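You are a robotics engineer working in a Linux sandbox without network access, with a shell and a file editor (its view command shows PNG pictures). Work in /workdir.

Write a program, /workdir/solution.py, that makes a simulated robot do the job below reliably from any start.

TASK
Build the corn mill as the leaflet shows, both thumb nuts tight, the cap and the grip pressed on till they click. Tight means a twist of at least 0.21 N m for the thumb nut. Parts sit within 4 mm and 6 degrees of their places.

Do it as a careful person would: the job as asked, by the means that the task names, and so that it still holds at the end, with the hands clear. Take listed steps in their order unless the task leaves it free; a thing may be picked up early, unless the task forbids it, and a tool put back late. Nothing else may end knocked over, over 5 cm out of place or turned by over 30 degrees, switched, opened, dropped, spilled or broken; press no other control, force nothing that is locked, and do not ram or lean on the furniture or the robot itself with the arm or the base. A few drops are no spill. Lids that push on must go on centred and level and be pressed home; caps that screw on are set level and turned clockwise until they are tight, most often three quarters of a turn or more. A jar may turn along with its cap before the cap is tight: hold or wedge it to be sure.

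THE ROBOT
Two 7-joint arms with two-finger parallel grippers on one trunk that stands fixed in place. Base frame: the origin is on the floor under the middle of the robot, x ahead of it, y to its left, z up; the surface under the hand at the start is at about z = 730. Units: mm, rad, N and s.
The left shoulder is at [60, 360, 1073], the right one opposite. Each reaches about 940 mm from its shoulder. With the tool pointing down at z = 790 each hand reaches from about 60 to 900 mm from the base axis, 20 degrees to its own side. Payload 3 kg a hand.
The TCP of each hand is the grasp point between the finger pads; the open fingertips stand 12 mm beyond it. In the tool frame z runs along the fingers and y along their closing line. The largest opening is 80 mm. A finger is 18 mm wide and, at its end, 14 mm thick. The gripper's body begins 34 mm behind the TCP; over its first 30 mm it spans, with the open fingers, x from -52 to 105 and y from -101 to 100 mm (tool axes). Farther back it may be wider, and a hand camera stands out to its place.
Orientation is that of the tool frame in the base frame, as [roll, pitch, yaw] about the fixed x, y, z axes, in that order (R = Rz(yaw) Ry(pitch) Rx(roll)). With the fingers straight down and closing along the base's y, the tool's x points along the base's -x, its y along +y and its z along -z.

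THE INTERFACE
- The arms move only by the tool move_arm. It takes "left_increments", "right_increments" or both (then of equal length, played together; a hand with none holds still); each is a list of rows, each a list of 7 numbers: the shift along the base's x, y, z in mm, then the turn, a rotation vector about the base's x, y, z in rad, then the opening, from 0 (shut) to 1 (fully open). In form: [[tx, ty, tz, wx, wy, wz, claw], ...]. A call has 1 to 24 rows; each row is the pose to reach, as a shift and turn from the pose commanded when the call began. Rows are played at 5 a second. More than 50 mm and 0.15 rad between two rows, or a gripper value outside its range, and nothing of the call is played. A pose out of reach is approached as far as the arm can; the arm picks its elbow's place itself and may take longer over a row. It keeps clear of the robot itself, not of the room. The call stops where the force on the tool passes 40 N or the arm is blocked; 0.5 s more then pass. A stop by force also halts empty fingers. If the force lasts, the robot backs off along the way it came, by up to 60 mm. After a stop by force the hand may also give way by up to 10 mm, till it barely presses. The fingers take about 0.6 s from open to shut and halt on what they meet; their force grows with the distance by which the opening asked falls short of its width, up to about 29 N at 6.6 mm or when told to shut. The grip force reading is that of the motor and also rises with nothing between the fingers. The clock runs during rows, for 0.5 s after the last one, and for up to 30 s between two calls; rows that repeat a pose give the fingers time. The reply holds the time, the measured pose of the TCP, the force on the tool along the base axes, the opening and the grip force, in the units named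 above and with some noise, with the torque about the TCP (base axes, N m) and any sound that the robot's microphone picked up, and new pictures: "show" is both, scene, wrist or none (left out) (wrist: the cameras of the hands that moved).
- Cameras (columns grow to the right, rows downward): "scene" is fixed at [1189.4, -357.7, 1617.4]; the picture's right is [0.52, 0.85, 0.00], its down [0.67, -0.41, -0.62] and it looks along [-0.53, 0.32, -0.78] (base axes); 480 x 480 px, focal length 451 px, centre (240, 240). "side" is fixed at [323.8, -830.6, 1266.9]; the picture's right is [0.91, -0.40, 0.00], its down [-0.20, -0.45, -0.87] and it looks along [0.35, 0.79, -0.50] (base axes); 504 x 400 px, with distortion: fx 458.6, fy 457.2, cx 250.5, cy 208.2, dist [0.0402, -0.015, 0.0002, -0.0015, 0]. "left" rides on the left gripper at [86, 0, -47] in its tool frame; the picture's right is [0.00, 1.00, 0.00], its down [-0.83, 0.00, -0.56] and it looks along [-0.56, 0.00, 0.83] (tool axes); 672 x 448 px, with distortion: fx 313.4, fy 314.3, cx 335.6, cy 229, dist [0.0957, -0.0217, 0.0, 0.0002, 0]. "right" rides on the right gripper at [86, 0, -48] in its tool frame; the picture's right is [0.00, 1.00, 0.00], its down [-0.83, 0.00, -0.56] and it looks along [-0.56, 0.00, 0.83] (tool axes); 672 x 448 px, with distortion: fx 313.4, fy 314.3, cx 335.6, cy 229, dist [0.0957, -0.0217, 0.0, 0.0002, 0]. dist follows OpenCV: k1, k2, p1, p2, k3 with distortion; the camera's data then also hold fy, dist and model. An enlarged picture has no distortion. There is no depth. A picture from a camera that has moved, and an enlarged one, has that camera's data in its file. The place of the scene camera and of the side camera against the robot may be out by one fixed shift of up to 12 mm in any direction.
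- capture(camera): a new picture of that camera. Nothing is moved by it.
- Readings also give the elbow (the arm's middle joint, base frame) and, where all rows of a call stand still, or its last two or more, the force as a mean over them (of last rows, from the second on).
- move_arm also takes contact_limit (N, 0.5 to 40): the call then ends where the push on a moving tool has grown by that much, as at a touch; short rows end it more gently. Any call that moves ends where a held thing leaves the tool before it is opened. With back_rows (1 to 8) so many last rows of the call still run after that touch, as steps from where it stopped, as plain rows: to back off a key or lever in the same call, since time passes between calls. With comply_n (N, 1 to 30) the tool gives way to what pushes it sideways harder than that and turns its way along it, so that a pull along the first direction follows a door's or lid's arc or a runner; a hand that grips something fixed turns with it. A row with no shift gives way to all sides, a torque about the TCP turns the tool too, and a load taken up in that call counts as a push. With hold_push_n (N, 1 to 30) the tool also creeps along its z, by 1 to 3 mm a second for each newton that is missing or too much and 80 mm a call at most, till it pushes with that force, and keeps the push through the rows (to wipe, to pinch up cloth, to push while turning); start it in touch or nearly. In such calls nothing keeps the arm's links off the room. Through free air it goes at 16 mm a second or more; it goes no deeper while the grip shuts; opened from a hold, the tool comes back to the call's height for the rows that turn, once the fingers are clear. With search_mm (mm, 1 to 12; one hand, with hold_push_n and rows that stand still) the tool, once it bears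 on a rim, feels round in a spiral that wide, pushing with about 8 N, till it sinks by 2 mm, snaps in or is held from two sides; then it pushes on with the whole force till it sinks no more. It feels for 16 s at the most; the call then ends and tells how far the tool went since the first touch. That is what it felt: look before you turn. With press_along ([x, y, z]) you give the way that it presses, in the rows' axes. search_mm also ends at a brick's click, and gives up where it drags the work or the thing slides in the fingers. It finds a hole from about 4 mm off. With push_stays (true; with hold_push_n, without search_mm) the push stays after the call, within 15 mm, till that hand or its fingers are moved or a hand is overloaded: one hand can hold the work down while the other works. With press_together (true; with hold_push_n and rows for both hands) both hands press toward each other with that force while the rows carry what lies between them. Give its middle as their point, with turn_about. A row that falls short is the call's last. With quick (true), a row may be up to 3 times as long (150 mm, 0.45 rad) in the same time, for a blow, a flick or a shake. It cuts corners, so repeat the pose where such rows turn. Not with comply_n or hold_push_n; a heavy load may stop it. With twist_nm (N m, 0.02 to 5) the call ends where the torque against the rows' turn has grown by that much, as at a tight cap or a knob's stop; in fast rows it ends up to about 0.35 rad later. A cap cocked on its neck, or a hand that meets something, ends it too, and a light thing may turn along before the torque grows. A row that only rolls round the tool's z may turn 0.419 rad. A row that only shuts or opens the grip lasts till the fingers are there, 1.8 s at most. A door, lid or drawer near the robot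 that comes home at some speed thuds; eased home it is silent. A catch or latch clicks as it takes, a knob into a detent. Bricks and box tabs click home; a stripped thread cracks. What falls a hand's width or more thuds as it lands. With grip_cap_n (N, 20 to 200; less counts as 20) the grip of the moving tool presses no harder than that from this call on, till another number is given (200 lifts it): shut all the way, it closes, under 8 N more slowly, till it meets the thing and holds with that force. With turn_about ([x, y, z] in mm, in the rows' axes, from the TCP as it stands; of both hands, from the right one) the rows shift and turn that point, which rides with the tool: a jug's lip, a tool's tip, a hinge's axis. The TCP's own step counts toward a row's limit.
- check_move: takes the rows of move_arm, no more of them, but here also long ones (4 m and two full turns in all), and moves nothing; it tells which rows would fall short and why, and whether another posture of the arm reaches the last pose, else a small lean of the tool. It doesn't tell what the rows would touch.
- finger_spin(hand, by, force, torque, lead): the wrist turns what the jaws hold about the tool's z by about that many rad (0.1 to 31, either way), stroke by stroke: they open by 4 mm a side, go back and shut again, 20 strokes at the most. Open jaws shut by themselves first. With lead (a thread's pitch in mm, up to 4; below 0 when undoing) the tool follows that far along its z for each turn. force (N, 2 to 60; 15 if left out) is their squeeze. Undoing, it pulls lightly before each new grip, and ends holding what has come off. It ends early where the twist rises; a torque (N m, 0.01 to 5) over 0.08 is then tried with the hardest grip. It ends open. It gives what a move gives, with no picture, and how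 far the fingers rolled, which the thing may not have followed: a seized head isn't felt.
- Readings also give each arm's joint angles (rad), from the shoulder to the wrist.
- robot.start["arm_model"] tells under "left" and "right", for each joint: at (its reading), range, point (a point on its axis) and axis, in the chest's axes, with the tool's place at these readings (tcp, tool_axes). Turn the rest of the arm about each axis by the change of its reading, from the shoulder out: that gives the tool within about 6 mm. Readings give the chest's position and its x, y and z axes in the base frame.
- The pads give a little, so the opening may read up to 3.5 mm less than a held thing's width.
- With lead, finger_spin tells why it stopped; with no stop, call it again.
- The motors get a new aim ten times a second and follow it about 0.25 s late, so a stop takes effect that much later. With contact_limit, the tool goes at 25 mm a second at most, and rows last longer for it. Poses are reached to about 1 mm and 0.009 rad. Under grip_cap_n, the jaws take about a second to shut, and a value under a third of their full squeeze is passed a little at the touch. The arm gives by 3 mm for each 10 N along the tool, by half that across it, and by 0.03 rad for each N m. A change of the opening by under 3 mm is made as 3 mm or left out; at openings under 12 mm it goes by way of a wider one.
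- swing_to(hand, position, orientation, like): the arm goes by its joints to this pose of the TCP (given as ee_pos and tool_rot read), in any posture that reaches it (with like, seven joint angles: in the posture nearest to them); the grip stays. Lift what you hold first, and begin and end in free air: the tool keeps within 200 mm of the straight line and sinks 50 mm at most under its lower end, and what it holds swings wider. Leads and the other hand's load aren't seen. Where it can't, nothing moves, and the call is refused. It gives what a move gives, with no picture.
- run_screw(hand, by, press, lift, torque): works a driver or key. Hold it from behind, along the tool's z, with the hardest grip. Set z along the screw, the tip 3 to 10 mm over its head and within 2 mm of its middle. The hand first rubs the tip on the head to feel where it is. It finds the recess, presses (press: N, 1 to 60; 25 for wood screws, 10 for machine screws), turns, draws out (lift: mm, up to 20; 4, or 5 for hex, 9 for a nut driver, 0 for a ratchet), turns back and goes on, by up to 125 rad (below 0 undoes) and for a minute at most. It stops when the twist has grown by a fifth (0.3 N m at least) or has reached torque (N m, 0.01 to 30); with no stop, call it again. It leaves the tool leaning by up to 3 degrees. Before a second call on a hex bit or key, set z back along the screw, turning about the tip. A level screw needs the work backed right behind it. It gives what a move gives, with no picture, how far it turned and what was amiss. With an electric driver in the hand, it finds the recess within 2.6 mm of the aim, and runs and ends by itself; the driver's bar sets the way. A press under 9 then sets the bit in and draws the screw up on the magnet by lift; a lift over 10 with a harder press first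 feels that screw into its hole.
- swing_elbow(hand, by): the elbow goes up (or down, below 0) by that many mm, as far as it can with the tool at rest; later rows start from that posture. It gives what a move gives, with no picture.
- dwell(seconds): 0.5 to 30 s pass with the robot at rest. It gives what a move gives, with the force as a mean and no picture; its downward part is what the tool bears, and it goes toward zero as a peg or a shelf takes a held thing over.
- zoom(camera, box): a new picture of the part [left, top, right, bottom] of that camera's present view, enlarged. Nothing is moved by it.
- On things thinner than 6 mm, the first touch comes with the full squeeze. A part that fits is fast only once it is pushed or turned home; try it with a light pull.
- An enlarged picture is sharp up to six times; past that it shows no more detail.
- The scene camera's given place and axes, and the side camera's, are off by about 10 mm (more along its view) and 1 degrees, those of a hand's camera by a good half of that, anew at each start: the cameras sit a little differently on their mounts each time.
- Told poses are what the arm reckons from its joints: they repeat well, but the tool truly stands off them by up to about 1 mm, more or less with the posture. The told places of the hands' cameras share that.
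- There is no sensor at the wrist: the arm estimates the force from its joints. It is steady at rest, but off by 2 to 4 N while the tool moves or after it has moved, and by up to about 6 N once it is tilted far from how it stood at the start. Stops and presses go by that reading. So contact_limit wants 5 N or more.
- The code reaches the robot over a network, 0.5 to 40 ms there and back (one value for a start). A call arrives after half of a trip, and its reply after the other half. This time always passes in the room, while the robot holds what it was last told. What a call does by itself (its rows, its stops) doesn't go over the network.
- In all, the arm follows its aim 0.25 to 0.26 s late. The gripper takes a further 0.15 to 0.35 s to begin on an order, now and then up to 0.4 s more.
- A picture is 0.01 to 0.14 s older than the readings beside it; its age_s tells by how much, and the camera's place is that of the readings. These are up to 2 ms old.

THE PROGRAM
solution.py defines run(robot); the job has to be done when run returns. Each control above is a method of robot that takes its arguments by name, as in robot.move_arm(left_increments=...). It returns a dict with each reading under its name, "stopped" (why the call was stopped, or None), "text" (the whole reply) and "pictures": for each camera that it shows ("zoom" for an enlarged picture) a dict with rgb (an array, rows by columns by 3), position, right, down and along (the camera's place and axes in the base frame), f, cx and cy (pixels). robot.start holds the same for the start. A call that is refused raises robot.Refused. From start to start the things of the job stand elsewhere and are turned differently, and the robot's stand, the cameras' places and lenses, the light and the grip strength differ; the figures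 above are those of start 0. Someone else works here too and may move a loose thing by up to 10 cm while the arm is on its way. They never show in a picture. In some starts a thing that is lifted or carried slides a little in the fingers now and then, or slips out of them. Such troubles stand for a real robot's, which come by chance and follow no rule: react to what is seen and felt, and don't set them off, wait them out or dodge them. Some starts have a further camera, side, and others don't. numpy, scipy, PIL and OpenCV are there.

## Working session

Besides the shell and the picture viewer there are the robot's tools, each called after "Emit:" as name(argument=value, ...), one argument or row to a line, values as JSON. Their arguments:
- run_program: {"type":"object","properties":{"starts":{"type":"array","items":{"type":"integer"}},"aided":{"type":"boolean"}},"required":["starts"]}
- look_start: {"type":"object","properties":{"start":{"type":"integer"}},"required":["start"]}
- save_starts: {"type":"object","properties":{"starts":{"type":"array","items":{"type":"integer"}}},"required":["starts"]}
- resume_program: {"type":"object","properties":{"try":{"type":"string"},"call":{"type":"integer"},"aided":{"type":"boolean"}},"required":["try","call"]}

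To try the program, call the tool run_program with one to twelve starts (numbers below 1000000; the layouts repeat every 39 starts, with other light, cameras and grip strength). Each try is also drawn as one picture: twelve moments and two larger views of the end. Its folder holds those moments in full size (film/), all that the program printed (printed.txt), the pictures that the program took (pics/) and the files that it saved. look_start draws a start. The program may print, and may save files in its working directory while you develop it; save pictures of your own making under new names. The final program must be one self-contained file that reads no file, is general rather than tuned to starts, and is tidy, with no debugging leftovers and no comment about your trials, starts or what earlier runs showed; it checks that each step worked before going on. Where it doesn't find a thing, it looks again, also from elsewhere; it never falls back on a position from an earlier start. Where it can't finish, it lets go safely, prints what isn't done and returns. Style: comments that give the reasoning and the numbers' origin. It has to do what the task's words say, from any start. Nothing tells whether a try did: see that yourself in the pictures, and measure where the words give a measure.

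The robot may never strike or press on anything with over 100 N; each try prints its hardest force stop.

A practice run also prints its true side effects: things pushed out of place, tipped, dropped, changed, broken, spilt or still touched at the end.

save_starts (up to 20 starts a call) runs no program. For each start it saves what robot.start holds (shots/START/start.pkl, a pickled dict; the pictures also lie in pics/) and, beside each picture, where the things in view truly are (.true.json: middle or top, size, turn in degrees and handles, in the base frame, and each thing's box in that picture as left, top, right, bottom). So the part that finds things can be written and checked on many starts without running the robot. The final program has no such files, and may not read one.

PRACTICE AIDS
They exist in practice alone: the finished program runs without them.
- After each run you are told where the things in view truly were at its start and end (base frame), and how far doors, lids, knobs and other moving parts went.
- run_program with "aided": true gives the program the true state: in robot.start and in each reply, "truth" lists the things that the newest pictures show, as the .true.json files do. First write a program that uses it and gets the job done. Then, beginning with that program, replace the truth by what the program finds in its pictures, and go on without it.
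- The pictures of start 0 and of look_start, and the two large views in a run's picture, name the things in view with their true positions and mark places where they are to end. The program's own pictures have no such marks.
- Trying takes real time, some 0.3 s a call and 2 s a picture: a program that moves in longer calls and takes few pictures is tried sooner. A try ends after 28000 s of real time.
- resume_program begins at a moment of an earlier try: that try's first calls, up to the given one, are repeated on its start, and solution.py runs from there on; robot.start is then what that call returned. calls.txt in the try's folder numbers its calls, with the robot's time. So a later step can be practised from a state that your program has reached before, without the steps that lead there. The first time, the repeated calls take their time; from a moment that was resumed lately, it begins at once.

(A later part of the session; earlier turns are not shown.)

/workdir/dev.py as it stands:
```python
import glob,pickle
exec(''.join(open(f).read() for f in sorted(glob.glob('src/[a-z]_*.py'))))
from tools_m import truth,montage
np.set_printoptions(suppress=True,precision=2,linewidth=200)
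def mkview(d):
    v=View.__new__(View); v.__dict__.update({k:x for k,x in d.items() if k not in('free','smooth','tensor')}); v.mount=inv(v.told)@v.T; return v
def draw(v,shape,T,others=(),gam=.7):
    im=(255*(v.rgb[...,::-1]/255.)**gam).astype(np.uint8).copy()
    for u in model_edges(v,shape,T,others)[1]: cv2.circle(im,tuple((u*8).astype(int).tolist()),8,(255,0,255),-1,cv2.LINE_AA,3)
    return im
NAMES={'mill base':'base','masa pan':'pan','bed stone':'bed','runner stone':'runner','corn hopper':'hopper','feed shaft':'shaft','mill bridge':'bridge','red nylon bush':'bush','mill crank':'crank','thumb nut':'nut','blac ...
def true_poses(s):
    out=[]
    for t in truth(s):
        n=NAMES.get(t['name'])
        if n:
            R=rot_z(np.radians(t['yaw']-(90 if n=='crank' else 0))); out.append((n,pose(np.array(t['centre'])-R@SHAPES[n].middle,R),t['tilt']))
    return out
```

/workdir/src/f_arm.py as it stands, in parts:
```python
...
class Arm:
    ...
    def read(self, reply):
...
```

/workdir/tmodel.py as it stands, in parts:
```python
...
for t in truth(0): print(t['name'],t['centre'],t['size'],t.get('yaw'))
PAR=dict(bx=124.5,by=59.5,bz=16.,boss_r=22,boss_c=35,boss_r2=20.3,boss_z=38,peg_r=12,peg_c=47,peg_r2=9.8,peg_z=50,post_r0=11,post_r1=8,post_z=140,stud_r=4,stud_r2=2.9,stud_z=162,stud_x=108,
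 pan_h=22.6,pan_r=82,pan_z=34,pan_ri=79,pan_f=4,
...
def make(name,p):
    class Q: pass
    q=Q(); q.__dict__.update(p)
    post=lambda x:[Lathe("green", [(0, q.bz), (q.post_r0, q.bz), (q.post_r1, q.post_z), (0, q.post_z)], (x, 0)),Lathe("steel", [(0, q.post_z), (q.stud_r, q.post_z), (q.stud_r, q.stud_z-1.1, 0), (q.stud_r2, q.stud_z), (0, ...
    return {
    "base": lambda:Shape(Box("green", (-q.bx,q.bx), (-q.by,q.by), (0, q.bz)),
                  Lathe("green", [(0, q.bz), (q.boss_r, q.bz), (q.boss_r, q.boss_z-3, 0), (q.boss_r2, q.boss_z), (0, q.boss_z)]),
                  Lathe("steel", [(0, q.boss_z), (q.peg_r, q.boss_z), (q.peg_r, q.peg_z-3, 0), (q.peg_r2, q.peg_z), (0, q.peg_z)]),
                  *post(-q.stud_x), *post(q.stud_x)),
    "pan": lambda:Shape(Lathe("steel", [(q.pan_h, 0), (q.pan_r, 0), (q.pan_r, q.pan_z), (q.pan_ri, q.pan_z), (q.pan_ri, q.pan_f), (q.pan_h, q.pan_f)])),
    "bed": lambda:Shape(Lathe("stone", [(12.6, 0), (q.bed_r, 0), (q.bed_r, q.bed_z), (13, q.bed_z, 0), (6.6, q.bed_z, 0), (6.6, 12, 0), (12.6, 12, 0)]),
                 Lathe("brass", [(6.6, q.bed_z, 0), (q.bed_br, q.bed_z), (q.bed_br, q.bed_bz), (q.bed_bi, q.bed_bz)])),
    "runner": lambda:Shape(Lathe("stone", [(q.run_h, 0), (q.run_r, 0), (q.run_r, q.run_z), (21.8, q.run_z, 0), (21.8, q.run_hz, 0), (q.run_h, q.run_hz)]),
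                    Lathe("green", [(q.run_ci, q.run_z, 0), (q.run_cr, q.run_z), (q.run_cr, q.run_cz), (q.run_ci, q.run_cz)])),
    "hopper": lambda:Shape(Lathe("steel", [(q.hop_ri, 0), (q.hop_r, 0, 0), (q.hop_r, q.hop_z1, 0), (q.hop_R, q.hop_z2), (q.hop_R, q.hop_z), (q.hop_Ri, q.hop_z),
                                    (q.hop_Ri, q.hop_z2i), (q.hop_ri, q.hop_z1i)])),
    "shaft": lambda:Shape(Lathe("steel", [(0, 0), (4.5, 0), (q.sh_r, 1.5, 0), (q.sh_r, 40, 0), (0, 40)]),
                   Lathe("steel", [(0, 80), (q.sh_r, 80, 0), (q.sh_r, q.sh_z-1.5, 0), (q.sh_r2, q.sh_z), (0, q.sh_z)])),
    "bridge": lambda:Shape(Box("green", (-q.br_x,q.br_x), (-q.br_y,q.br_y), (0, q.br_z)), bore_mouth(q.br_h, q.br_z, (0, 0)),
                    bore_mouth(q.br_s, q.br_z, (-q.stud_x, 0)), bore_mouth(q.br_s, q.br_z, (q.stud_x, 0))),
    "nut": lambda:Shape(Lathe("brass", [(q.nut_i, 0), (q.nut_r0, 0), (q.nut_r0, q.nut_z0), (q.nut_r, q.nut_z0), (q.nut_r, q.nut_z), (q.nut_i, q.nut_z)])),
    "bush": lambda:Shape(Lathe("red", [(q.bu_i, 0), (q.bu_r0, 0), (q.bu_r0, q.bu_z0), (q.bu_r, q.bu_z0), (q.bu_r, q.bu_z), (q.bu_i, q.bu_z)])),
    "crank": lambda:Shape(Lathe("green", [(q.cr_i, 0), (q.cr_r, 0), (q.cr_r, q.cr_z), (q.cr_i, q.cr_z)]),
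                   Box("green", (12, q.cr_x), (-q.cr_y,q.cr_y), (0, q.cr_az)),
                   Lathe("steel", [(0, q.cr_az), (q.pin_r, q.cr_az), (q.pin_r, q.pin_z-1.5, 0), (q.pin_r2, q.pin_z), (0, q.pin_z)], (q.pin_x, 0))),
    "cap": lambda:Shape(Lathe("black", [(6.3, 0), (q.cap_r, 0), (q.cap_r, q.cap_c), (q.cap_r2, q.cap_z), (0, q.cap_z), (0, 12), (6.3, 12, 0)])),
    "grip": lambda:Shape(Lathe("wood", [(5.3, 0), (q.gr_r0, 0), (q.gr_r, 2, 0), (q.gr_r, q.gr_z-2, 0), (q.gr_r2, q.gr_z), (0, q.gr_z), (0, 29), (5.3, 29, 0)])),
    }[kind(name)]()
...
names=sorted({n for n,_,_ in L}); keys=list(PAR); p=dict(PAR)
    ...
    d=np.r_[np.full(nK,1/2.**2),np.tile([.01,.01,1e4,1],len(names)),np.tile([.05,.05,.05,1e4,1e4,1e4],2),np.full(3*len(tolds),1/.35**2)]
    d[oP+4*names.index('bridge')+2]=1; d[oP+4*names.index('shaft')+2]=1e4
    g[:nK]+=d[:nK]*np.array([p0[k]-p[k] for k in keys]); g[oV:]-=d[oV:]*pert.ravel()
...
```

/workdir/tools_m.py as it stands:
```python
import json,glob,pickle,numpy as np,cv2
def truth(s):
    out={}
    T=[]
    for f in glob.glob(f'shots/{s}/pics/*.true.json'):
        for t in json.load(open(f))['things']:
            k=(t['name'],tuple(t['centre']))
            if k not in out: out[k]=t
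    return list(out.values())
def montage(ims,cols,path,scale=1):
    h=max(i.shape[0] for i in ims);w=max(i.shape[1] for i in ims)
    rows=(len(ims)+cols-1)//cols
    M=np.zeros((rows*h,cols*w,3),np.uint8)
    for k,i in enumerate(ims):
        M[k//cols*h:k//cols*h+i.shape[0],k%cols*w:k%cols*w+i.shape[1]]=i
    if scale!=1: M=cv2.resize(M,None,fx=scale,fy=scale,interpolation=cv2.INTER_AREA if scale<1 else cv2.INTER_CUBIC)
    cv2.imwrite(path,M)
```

```bash
cd /workdir && python3 -c "
from tools_m import *
montage([cv2.imread('/tmp/md_%03d.jpg'%k) for k in (1,5,9,2,41,45)],3,'m1.png',0.8)"; grep -n "truly\|pan\|bed" runs/012_start0/printed.txt | head -20; ls runs/012_start0 | head -20
```

```text
19:[ 30  52s] find bed [769. 185. 761.] t1 0.7s
27:[ 30  61s] find pan [568. 204. 757.] t0 4.0s
56:[ 60 139s] plan pan right cost 1.55 pick [489. 185. 762.] yaw 103 lean 0 place [577.  10. 780.] yaw 58 lean 0 1.6s
57:[ 60 145s] plan bed left cost 2.34 pick [771. 186. 779.] yaw 40 lean 24 place [647. -32. 819.] yaw 43 lean 24 5.7s
90:[ 78 209s] plan pan left cost 0.68 pick [570. 284. 762.] yaw -2 lean 0 place [726. -35. 780.] yaw -92 lean 0 0.7s
91:[ 78 209s] ==== pick pan
95:[ 82 222s]   fit 5 pick pan at [567.3 204.4 741.3] tilt 0.1 d=[-0.45  0.85  1.31] r=[ 0.2  0.3 -0. ] q 0.79
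103:[ 90 242s]   fit 6 look_in_hand pan at [648.8 -29.5 901.5] tilt 1.8 d=[1.89 3.83 0.61] r=[ 0.1 -1.8 -0. ] q 0.64
111:pan short of home by 4.5
114:[ 99 258s]   fit 8 place pan at [646.6 -32.2 759.4] tilt 1.1 d=[ 0.93 -0.48  1.25] r=[ 0.3 -1.1  0. ] q 0.70
115:[ 99 259s] plan bed left cost 0.23 pick [769. 185. 776.] yaw -5 lean 1 place [646. -32. 816.] yaw -53 lean 0 0.4s
116:[ 99 259s] ==== pick bed
119:[102 264s]   fit 9 pick bed at [768.4 186.1 741.2] tilt 0.1 d=[-0.87  0.81  0.97] r=[-0.6 -0.   0. ] q 0.96
129:[112 283s]   fit 10 look_in_hand bed at [673.7 -67.1 900.3] tilt 0.2 d=[ 0.65  0.31 -0.3 ] r=[ 0.   0.1 -0. ] q 0.90
137:bed short of home by 0.8
140:[121 299s]   fit 12 place bed at [645.7 -32.7 781.1] tilt 0.1 d=[-0.36 -0.13  0.97] r=[-0.1  0.1 -0. ] q 0.95
158:[136 324s]   fit 16 look_at_mill bed at [645.9 -32.5 781.2] tilt 0.1 d=[0.14 0.41 0.45] r=[-0. -0.  0.] q 0.64
212:[182 406s]   fit 26 look_at_mill bed at [645.6 -32.5 781.1] tilt 0.1 d=[ 0.06 -0.11  0.09] r=[-0. -0.  0.] q 0.76
calls.txt
film
film.png
fit_001.jpg
fit_002.jpg
fit_003.jpg
fit_004.jpg
fit_005.jpg
fit_006.jpg
fit_007.jpg
fit_008.jpg
fit_009.jpg
fit_010.jpg
fit_011.jpg
fit_012.jpg
fit_013.jpg
fit_014.jpg
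fit_015.jpg
fit_016.jpg
fit_017.jpg
```

View /workdir/m1.png

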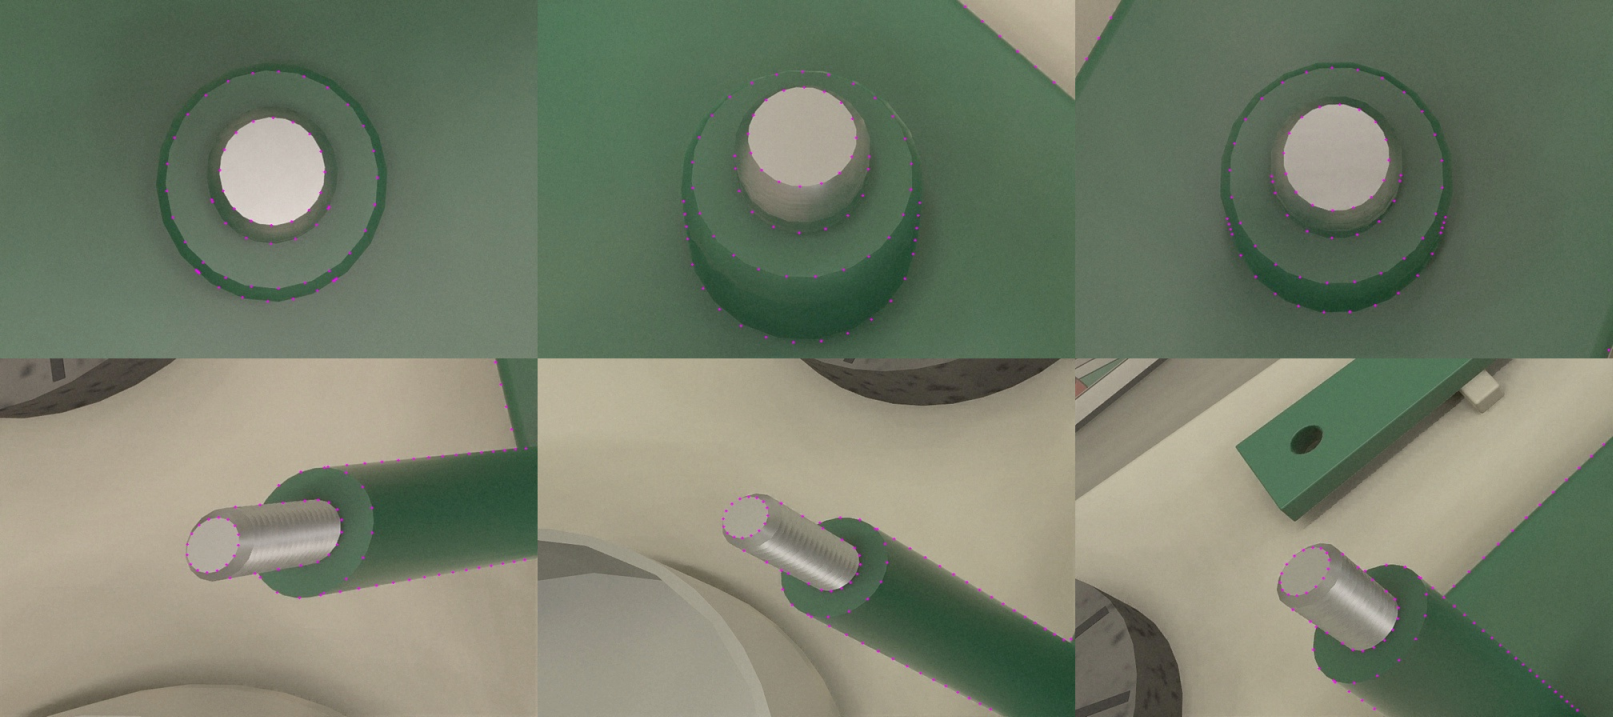

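```bash
cd /workdir && python3 - <<'EOF'
import re
s=open('tmodel.py').read()
s=s.replace("    d[oP+4*names.index('bridge')+2]=1;","    for k in 'stud_x br_x pan_r pan_z bed_r run_r sh_z stud_z post_z hop_z br_z bed_bz run_cz gr_z hop_R hop_z2 run_hz'.split(): d[keys.index(k)]=1e4\n    d[oP+4*names.index('bridge')+2]=1;")
s=s.replace('(q.post_r0, q.bz)','(q.post_r0, q.bz2)').replace('(q.boss_r, q.bz)','(q.boss_r, q.bz2)').replace('PAR=dict(','PAR=dict(bz2=16.,')
open('tmodel.py','w').write(s)
EOF
python3 tmodel.py hop_R=64.5 run_hz=0.1 | tail -19 | head -17; python3 -c "
from tools_m import *
montage([cv2.imread('/tmp/md_%03d.jpg'%k) for k in (23,24,25,35,37,63)],3,'m1.png',0.8)"
```

```text
cream prep board [665.0, -33.0, 749.0] [880.0, 340.0, 38.0] -91.0
3 0.519; 3 0.281; 2 0.188; 2 0.175; 1.5 0.146; 1.5 0.141; 1 0.117; 1 0.114; 0.7 0.101; 0.7 0.099; 0.5 0.09; 0.5 0.088; 0.5 0.087; 
bz2=18.58(+2.6±0.08) bx=124.80(+0.3±0.04) by=59.71(+0.2±0.03) bz=16.01(+0.0±0.09) boss_r=21.83(-0.2±0.02) boss_c=35.00(+0.0±2.00) boss_r2=19.87(-0.4±0.01) boss_z=39.84(+1.8±0.05) peg_r=11.96(-0.0±0.01) peg_c=47.00(+0.0±2.00) peg_r2=9.46(-0.3±0.01) peg_z=51.85(+1.9±0.05) post_r0=10.83(-0.2±0.02) post_r1=7.98(-0.0±0.01) post_z=140.00(-0.0±0.01) stud_r=3.94(-0.1±0.01) stud_r2=2.98(+0.1±0.01) stud_z=162.00(+0.0±0.01) stud_x=108.01(+0.0±0.01) pan_h=22.64(+0.0±0.04) pan_r=82.00(-0.0±0.01) pan_z=34.00(+0.0±0.01) pan_ri=79.04(+0.0±0.03) pan_f=3.84(-0.2±0.09) bed_r=55.00(-0.0±0.01) bed_z=21.85(-0.1±0.05) bed_br=12.99(-0.0±0.02) bed_bz=42.00(+0.0±0.01) bed_bi=6.65(+0.1±0.02) run_r=55.00(-0.0±0.01) run_z=21.87(-0.1±0.05) run_cr=26.98(-0.0±0.02) run_cz=42.00(-0.0±0.01) run_ci=21.82(+0.0±0.02) run_h=13.69(-0.1±0.04) run_hz=0.10(-3.9±0.01) hop_ri=29.63(+0.1±0.03) hop_r=31.50(+0.0±2.00) hop_z1=17.00(+0.0±2.00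) hop_R=64.49(+0.4±0.01) hop_z2=43.50(+0.0±0.01) hop_z=50.00(-0.0±0.01) hop_Ri=62.89(+0.5±0.03) hop_z2i=44.09(-0.0±0.06) hop_z1i=17.72(-0.1±0.09) sh_r=6.00(+0.0±0.02) sh_z=141.00(+0.0±0.01) sh_r2=4.46(-0.0±0.02) br_x=124.00(-0.0±0.01) br_y=15.96(-0.0±0.02) br_z=10.00(-0.0±0.01) br_h=10.55(-0.0±0.06) br_s=4.69(+0.1±0.05) nut_i=4.32(+0.1±0.01) nut_r0=8.00(+0.0±2.00) nut_z0=4.88(-0.1±0.14) nut_r=14.54(+0.2±0.02) nut_z=16.08(+0.1±0.13) bu_i=6.50(+0.0±0.01) bu_r0=9.93(-0.1±0.08) bu_z0=8.93(-0.1±0.11) bu_r=15.48(-0.0±0.02) bu_z=19.00(+0.0±0.10) cr_i=6.29(-0.1±0.02) cr_r=14.50(-0.0±0.02) cr_z=20.07(+0.1±0.08) cr_x=73.79(+0.1±0.09) cr_y=8.56(+0.1±0.02) cr_az=11.42(-0.3±0.10) pin_r=4.99(+0.1±0.02) pin_z=40.07(+0.1±0.09) pin_r2=3.48(-0.1±0.02) pin_x=64.11(-0.9±0.07) cap_r=11.98(-0.0±0.02) cap_c=16.04(+0.0±0.04) cap_r2=9.99(-0.0±0.02) cap_z=18.10(+0.1±0.04) gr_r=11.97(-0.0±0.02) gr_r2=10.03(+0.0±0.02) gr_z=42.00(+0.0±0.01) gr_r0=12.07(+1.6±0.03)
left [-2.36 -0.32 10.4 ] [0.22 0.   0.16]
right [ 0.32  1.63 -8.5 ] [ 0.32 -0.25 -0.39]
pert [0.26 0.22 0.31] [0.84 0.56 0.97]
base [645.98 -32.76 742.01] [-0.98 -0.24 -0.01]
bed [768.25 186.05 742.  ] [-0.25 -0.05  0.  ]
bridge [781.07 -34.62 749.65] [-1.07  0.62  0.35]
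bush [526.32 383.83 742.  ] [-0.32  0.17 -0.5 ]
cap [ 797.71 -204.65  742.  ] [-0.71  0.65  0.  ]
crank [ 605.57 -476.33  742.  ] [-0.01  0.24 -0.  ]
grip [ 660.08 -263.76  742.02] [-0.08 -0.24 -0.02]
hopper [ 534.16 -269.17  741.97] [-0.16  0.17  0.03]
nut2 [ 507.9  -111.16  742.  ] [-0.9   0.16  0.  ]
pan [567.41 204.09 742.  ] [-0.41 -0.09  0.  ]
runner [792.02 341.78 742.  ] [-1.02  0.22  0.  ]
```

View /workdir/m1.png

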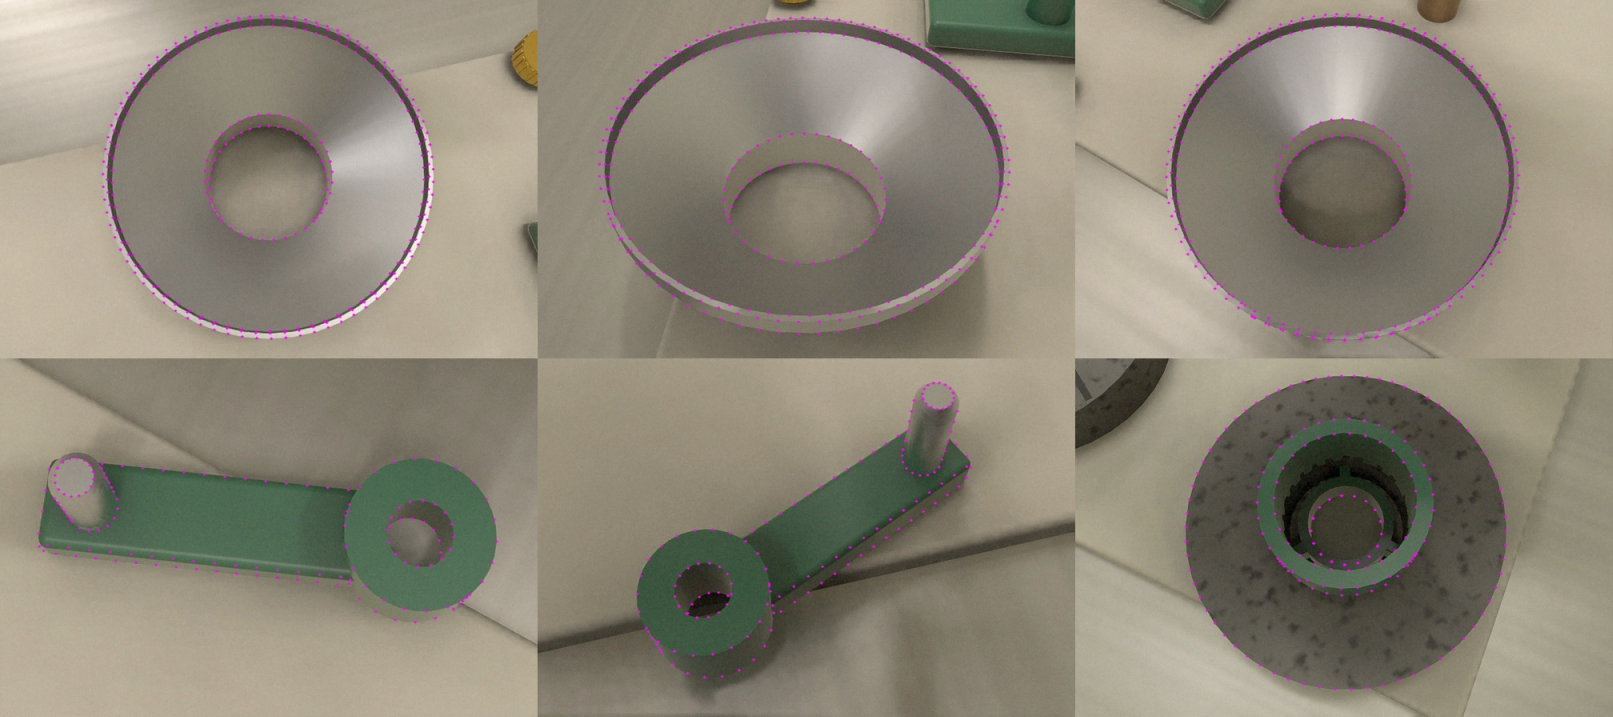

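```bash
cd /workdir && python3 - <<'EOF'
s=open('tmodel.py').read()
s=s.replace('(q.hop_R, q.hop_z), (q.hop_Ri, q.hop_z)','(q.hop_R, q.hop_zo), (q.hop_Ri, q.hop_z)').replace('PAR=dict(','PAR=dict(hop_zo=48.3,cr_a0=2.,run_ho=17.,')
s=s.replace('(0, q.cr_az))','(q.cr_a0, q.cr_az))').replace(' hop_R hop_z2 run_hz','')
s=s.replace('(21.8, q.run_hz, 0), (q.run_h, q.run_hz)]','(21.8, 1, 0), (q.run_ho, 1,0),(q.run_ho, q.run_hz),(q.run_h, q.run_hz)]')
s=s.replace('(0, q.bz), (q.post_r0','(0, q.bz2), (q.post_r0').replace('(0, q.bz), (q.boss_r','(0, q.bz2), (q.boss_r')
open('tmodel.py','w').write(s)
EOF
python3 tmodel.py hop_R=64.4 hop_Ri=62.9 run_hz=8 bz2=18 boss_z=40 peg_z=52 pin_x=64 gr_r0=12 | tail -19 | head -6|tail -4; python3 -c "
from tools_m import *
montage([cv2.imread('/tmp/md_%03d.jpg'%k) for k in (24,64,65,37,20,28,56,60,71)],3,'m1.png',0.8)"
```

```text
hop_zo=47.00(-1.3±0.16) cr_a0=2.00(+0.0±0.14) run_ho=17.48(+0.5±0.05) bz2=18.58(+2.6±0.08) bx=124.80(+0.3±0.04) by=59.72(+0.2±0.03) bz=15.99(-0.0±0.09) boss_r=21.83(-0.2±0.02) boss_c=35.00(+0.0±2.00) boss_r2=19.87(-0.4±0.01) boss_z=39.84(+1.8±0.05) peg_r=11.96(-0.0±0.01) peg_c=47.00(+0.0±2.00) peg_r2=9.46(-0.3±0.01) peg_z=51.85(+1.8±0.05) post_r0=10.83(-0.2±0.02) post_r1=7.98(-0.0±0.01) post_z=140.00(-0.0±0.01) stud_r=3.94(-0.1±0.01) stud_r2=2.98(+0.1±0.01) stud_z=162.00(+0.0±0.01) stud_x=108.00(+0.0±0.01) pan_h=22.64(+0.0±0.04) pan_r=82.00(-0.0±0.01) pan_z=34.00(+0.0±0.01) pan_ri=79.04(+0.0±0.03) pan_f=3.84(-0.2±0.09) bed_r=55.00(-0.0±0.01) bed_z=21.85(-0.1±0.05) bed_br=12.99(-0.0±0.02) bed_bz=42.00(+0.0±0.01) bed_bi=6.65(+0.1±0.02) run_r=55.00(-0.0±0.01) run_z=21.88(-0.1±0.05) run_cr=26.98(-0.0±0.02) run_cz=42.00(+0.0±0.01) run_ci=21.82(+0.0±0.02) run_h=13.78(-0.0±0.04) run_hz=11.98(+8.0±0.11) hop_ri=29.44(-0.1±0.04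) hop_r=31.50(+0.0±2.00) hop_z1=17.00(+0.0±2.00) hop_R=63.20(-0.9±0.08) hop_z2=41.77(-1.7±0.20) hop_z=50.00(-0.0±0.01) hop_Ri=62.38(-0.0±0.07) hop_z2i=44.14(+0.0±0.05) hop_z1i=17.93(+0.1±0.09) sh_r=6.00(+0.0±0.02) sh_z=141.00(+0.0±0.01) sh_r2=4.46(-0.0±0.02) br_x=124.00(-0.0±0.01) br_y=15.96(-0.0±0.02) br_z=10.00(-0.0±0.01) br_h=10.55(-0.1±0.06) br_s=4.69(+0.1±0.05) nut_i=4.31(+0.1±0.01) nut_r0=8.00(+0.0±2.00) nut_z0=4.86(-0.1±0.16) nut_r=14.53(+0.2±0.02) nut_z=16.04(+0.0±0.15) bu_i=6.50(+0.0±0.01) bu_r0=9.94(-0.1±0.08) bu_z0=8.92(-0.1±0.11) bu_r=15.48(-0.0±0.02) bu_z=19.00(+0.0±0.10) cr_i=6.27(-0.1±0.02) cr_r=14.46(-0.0±0.02) cr_z=20.04(+0.0±0.10) cr_x=73.82(+0.1±0.09) cr_y=8.96(+0.5±0.02) cr_az=10.30(-1.4±0.11) pin_r=4.98(+0.1±0.02) pin_z=40.00(-0.0±0.11) pin_r2=3.47(-0.1±0.02) pin_x=63.93(-1.1±0.07) cap_r=11.94(-0.1±0.02) cap_c=15.98(-0.0±0.04) cap_r2=9.96(-0.0±0.02) cap_z=18.04(+0.0±0.04) gr_r=11.93(-0.1±0.02) gr_r2=10.00(+0.0±0.02) gr_z=42.00(+0.0±0.01) gr_r0=12.00(+1.5±0.03)
left [-2.37 -0.32 10.41] [0.22 0.   0.16]
right [ 0.31  1.6  -7.92] [ 0.32 -0.24 -0.39]
pert [0.22 0.19 0.24] [0.63 0.56 0.9 ]
```

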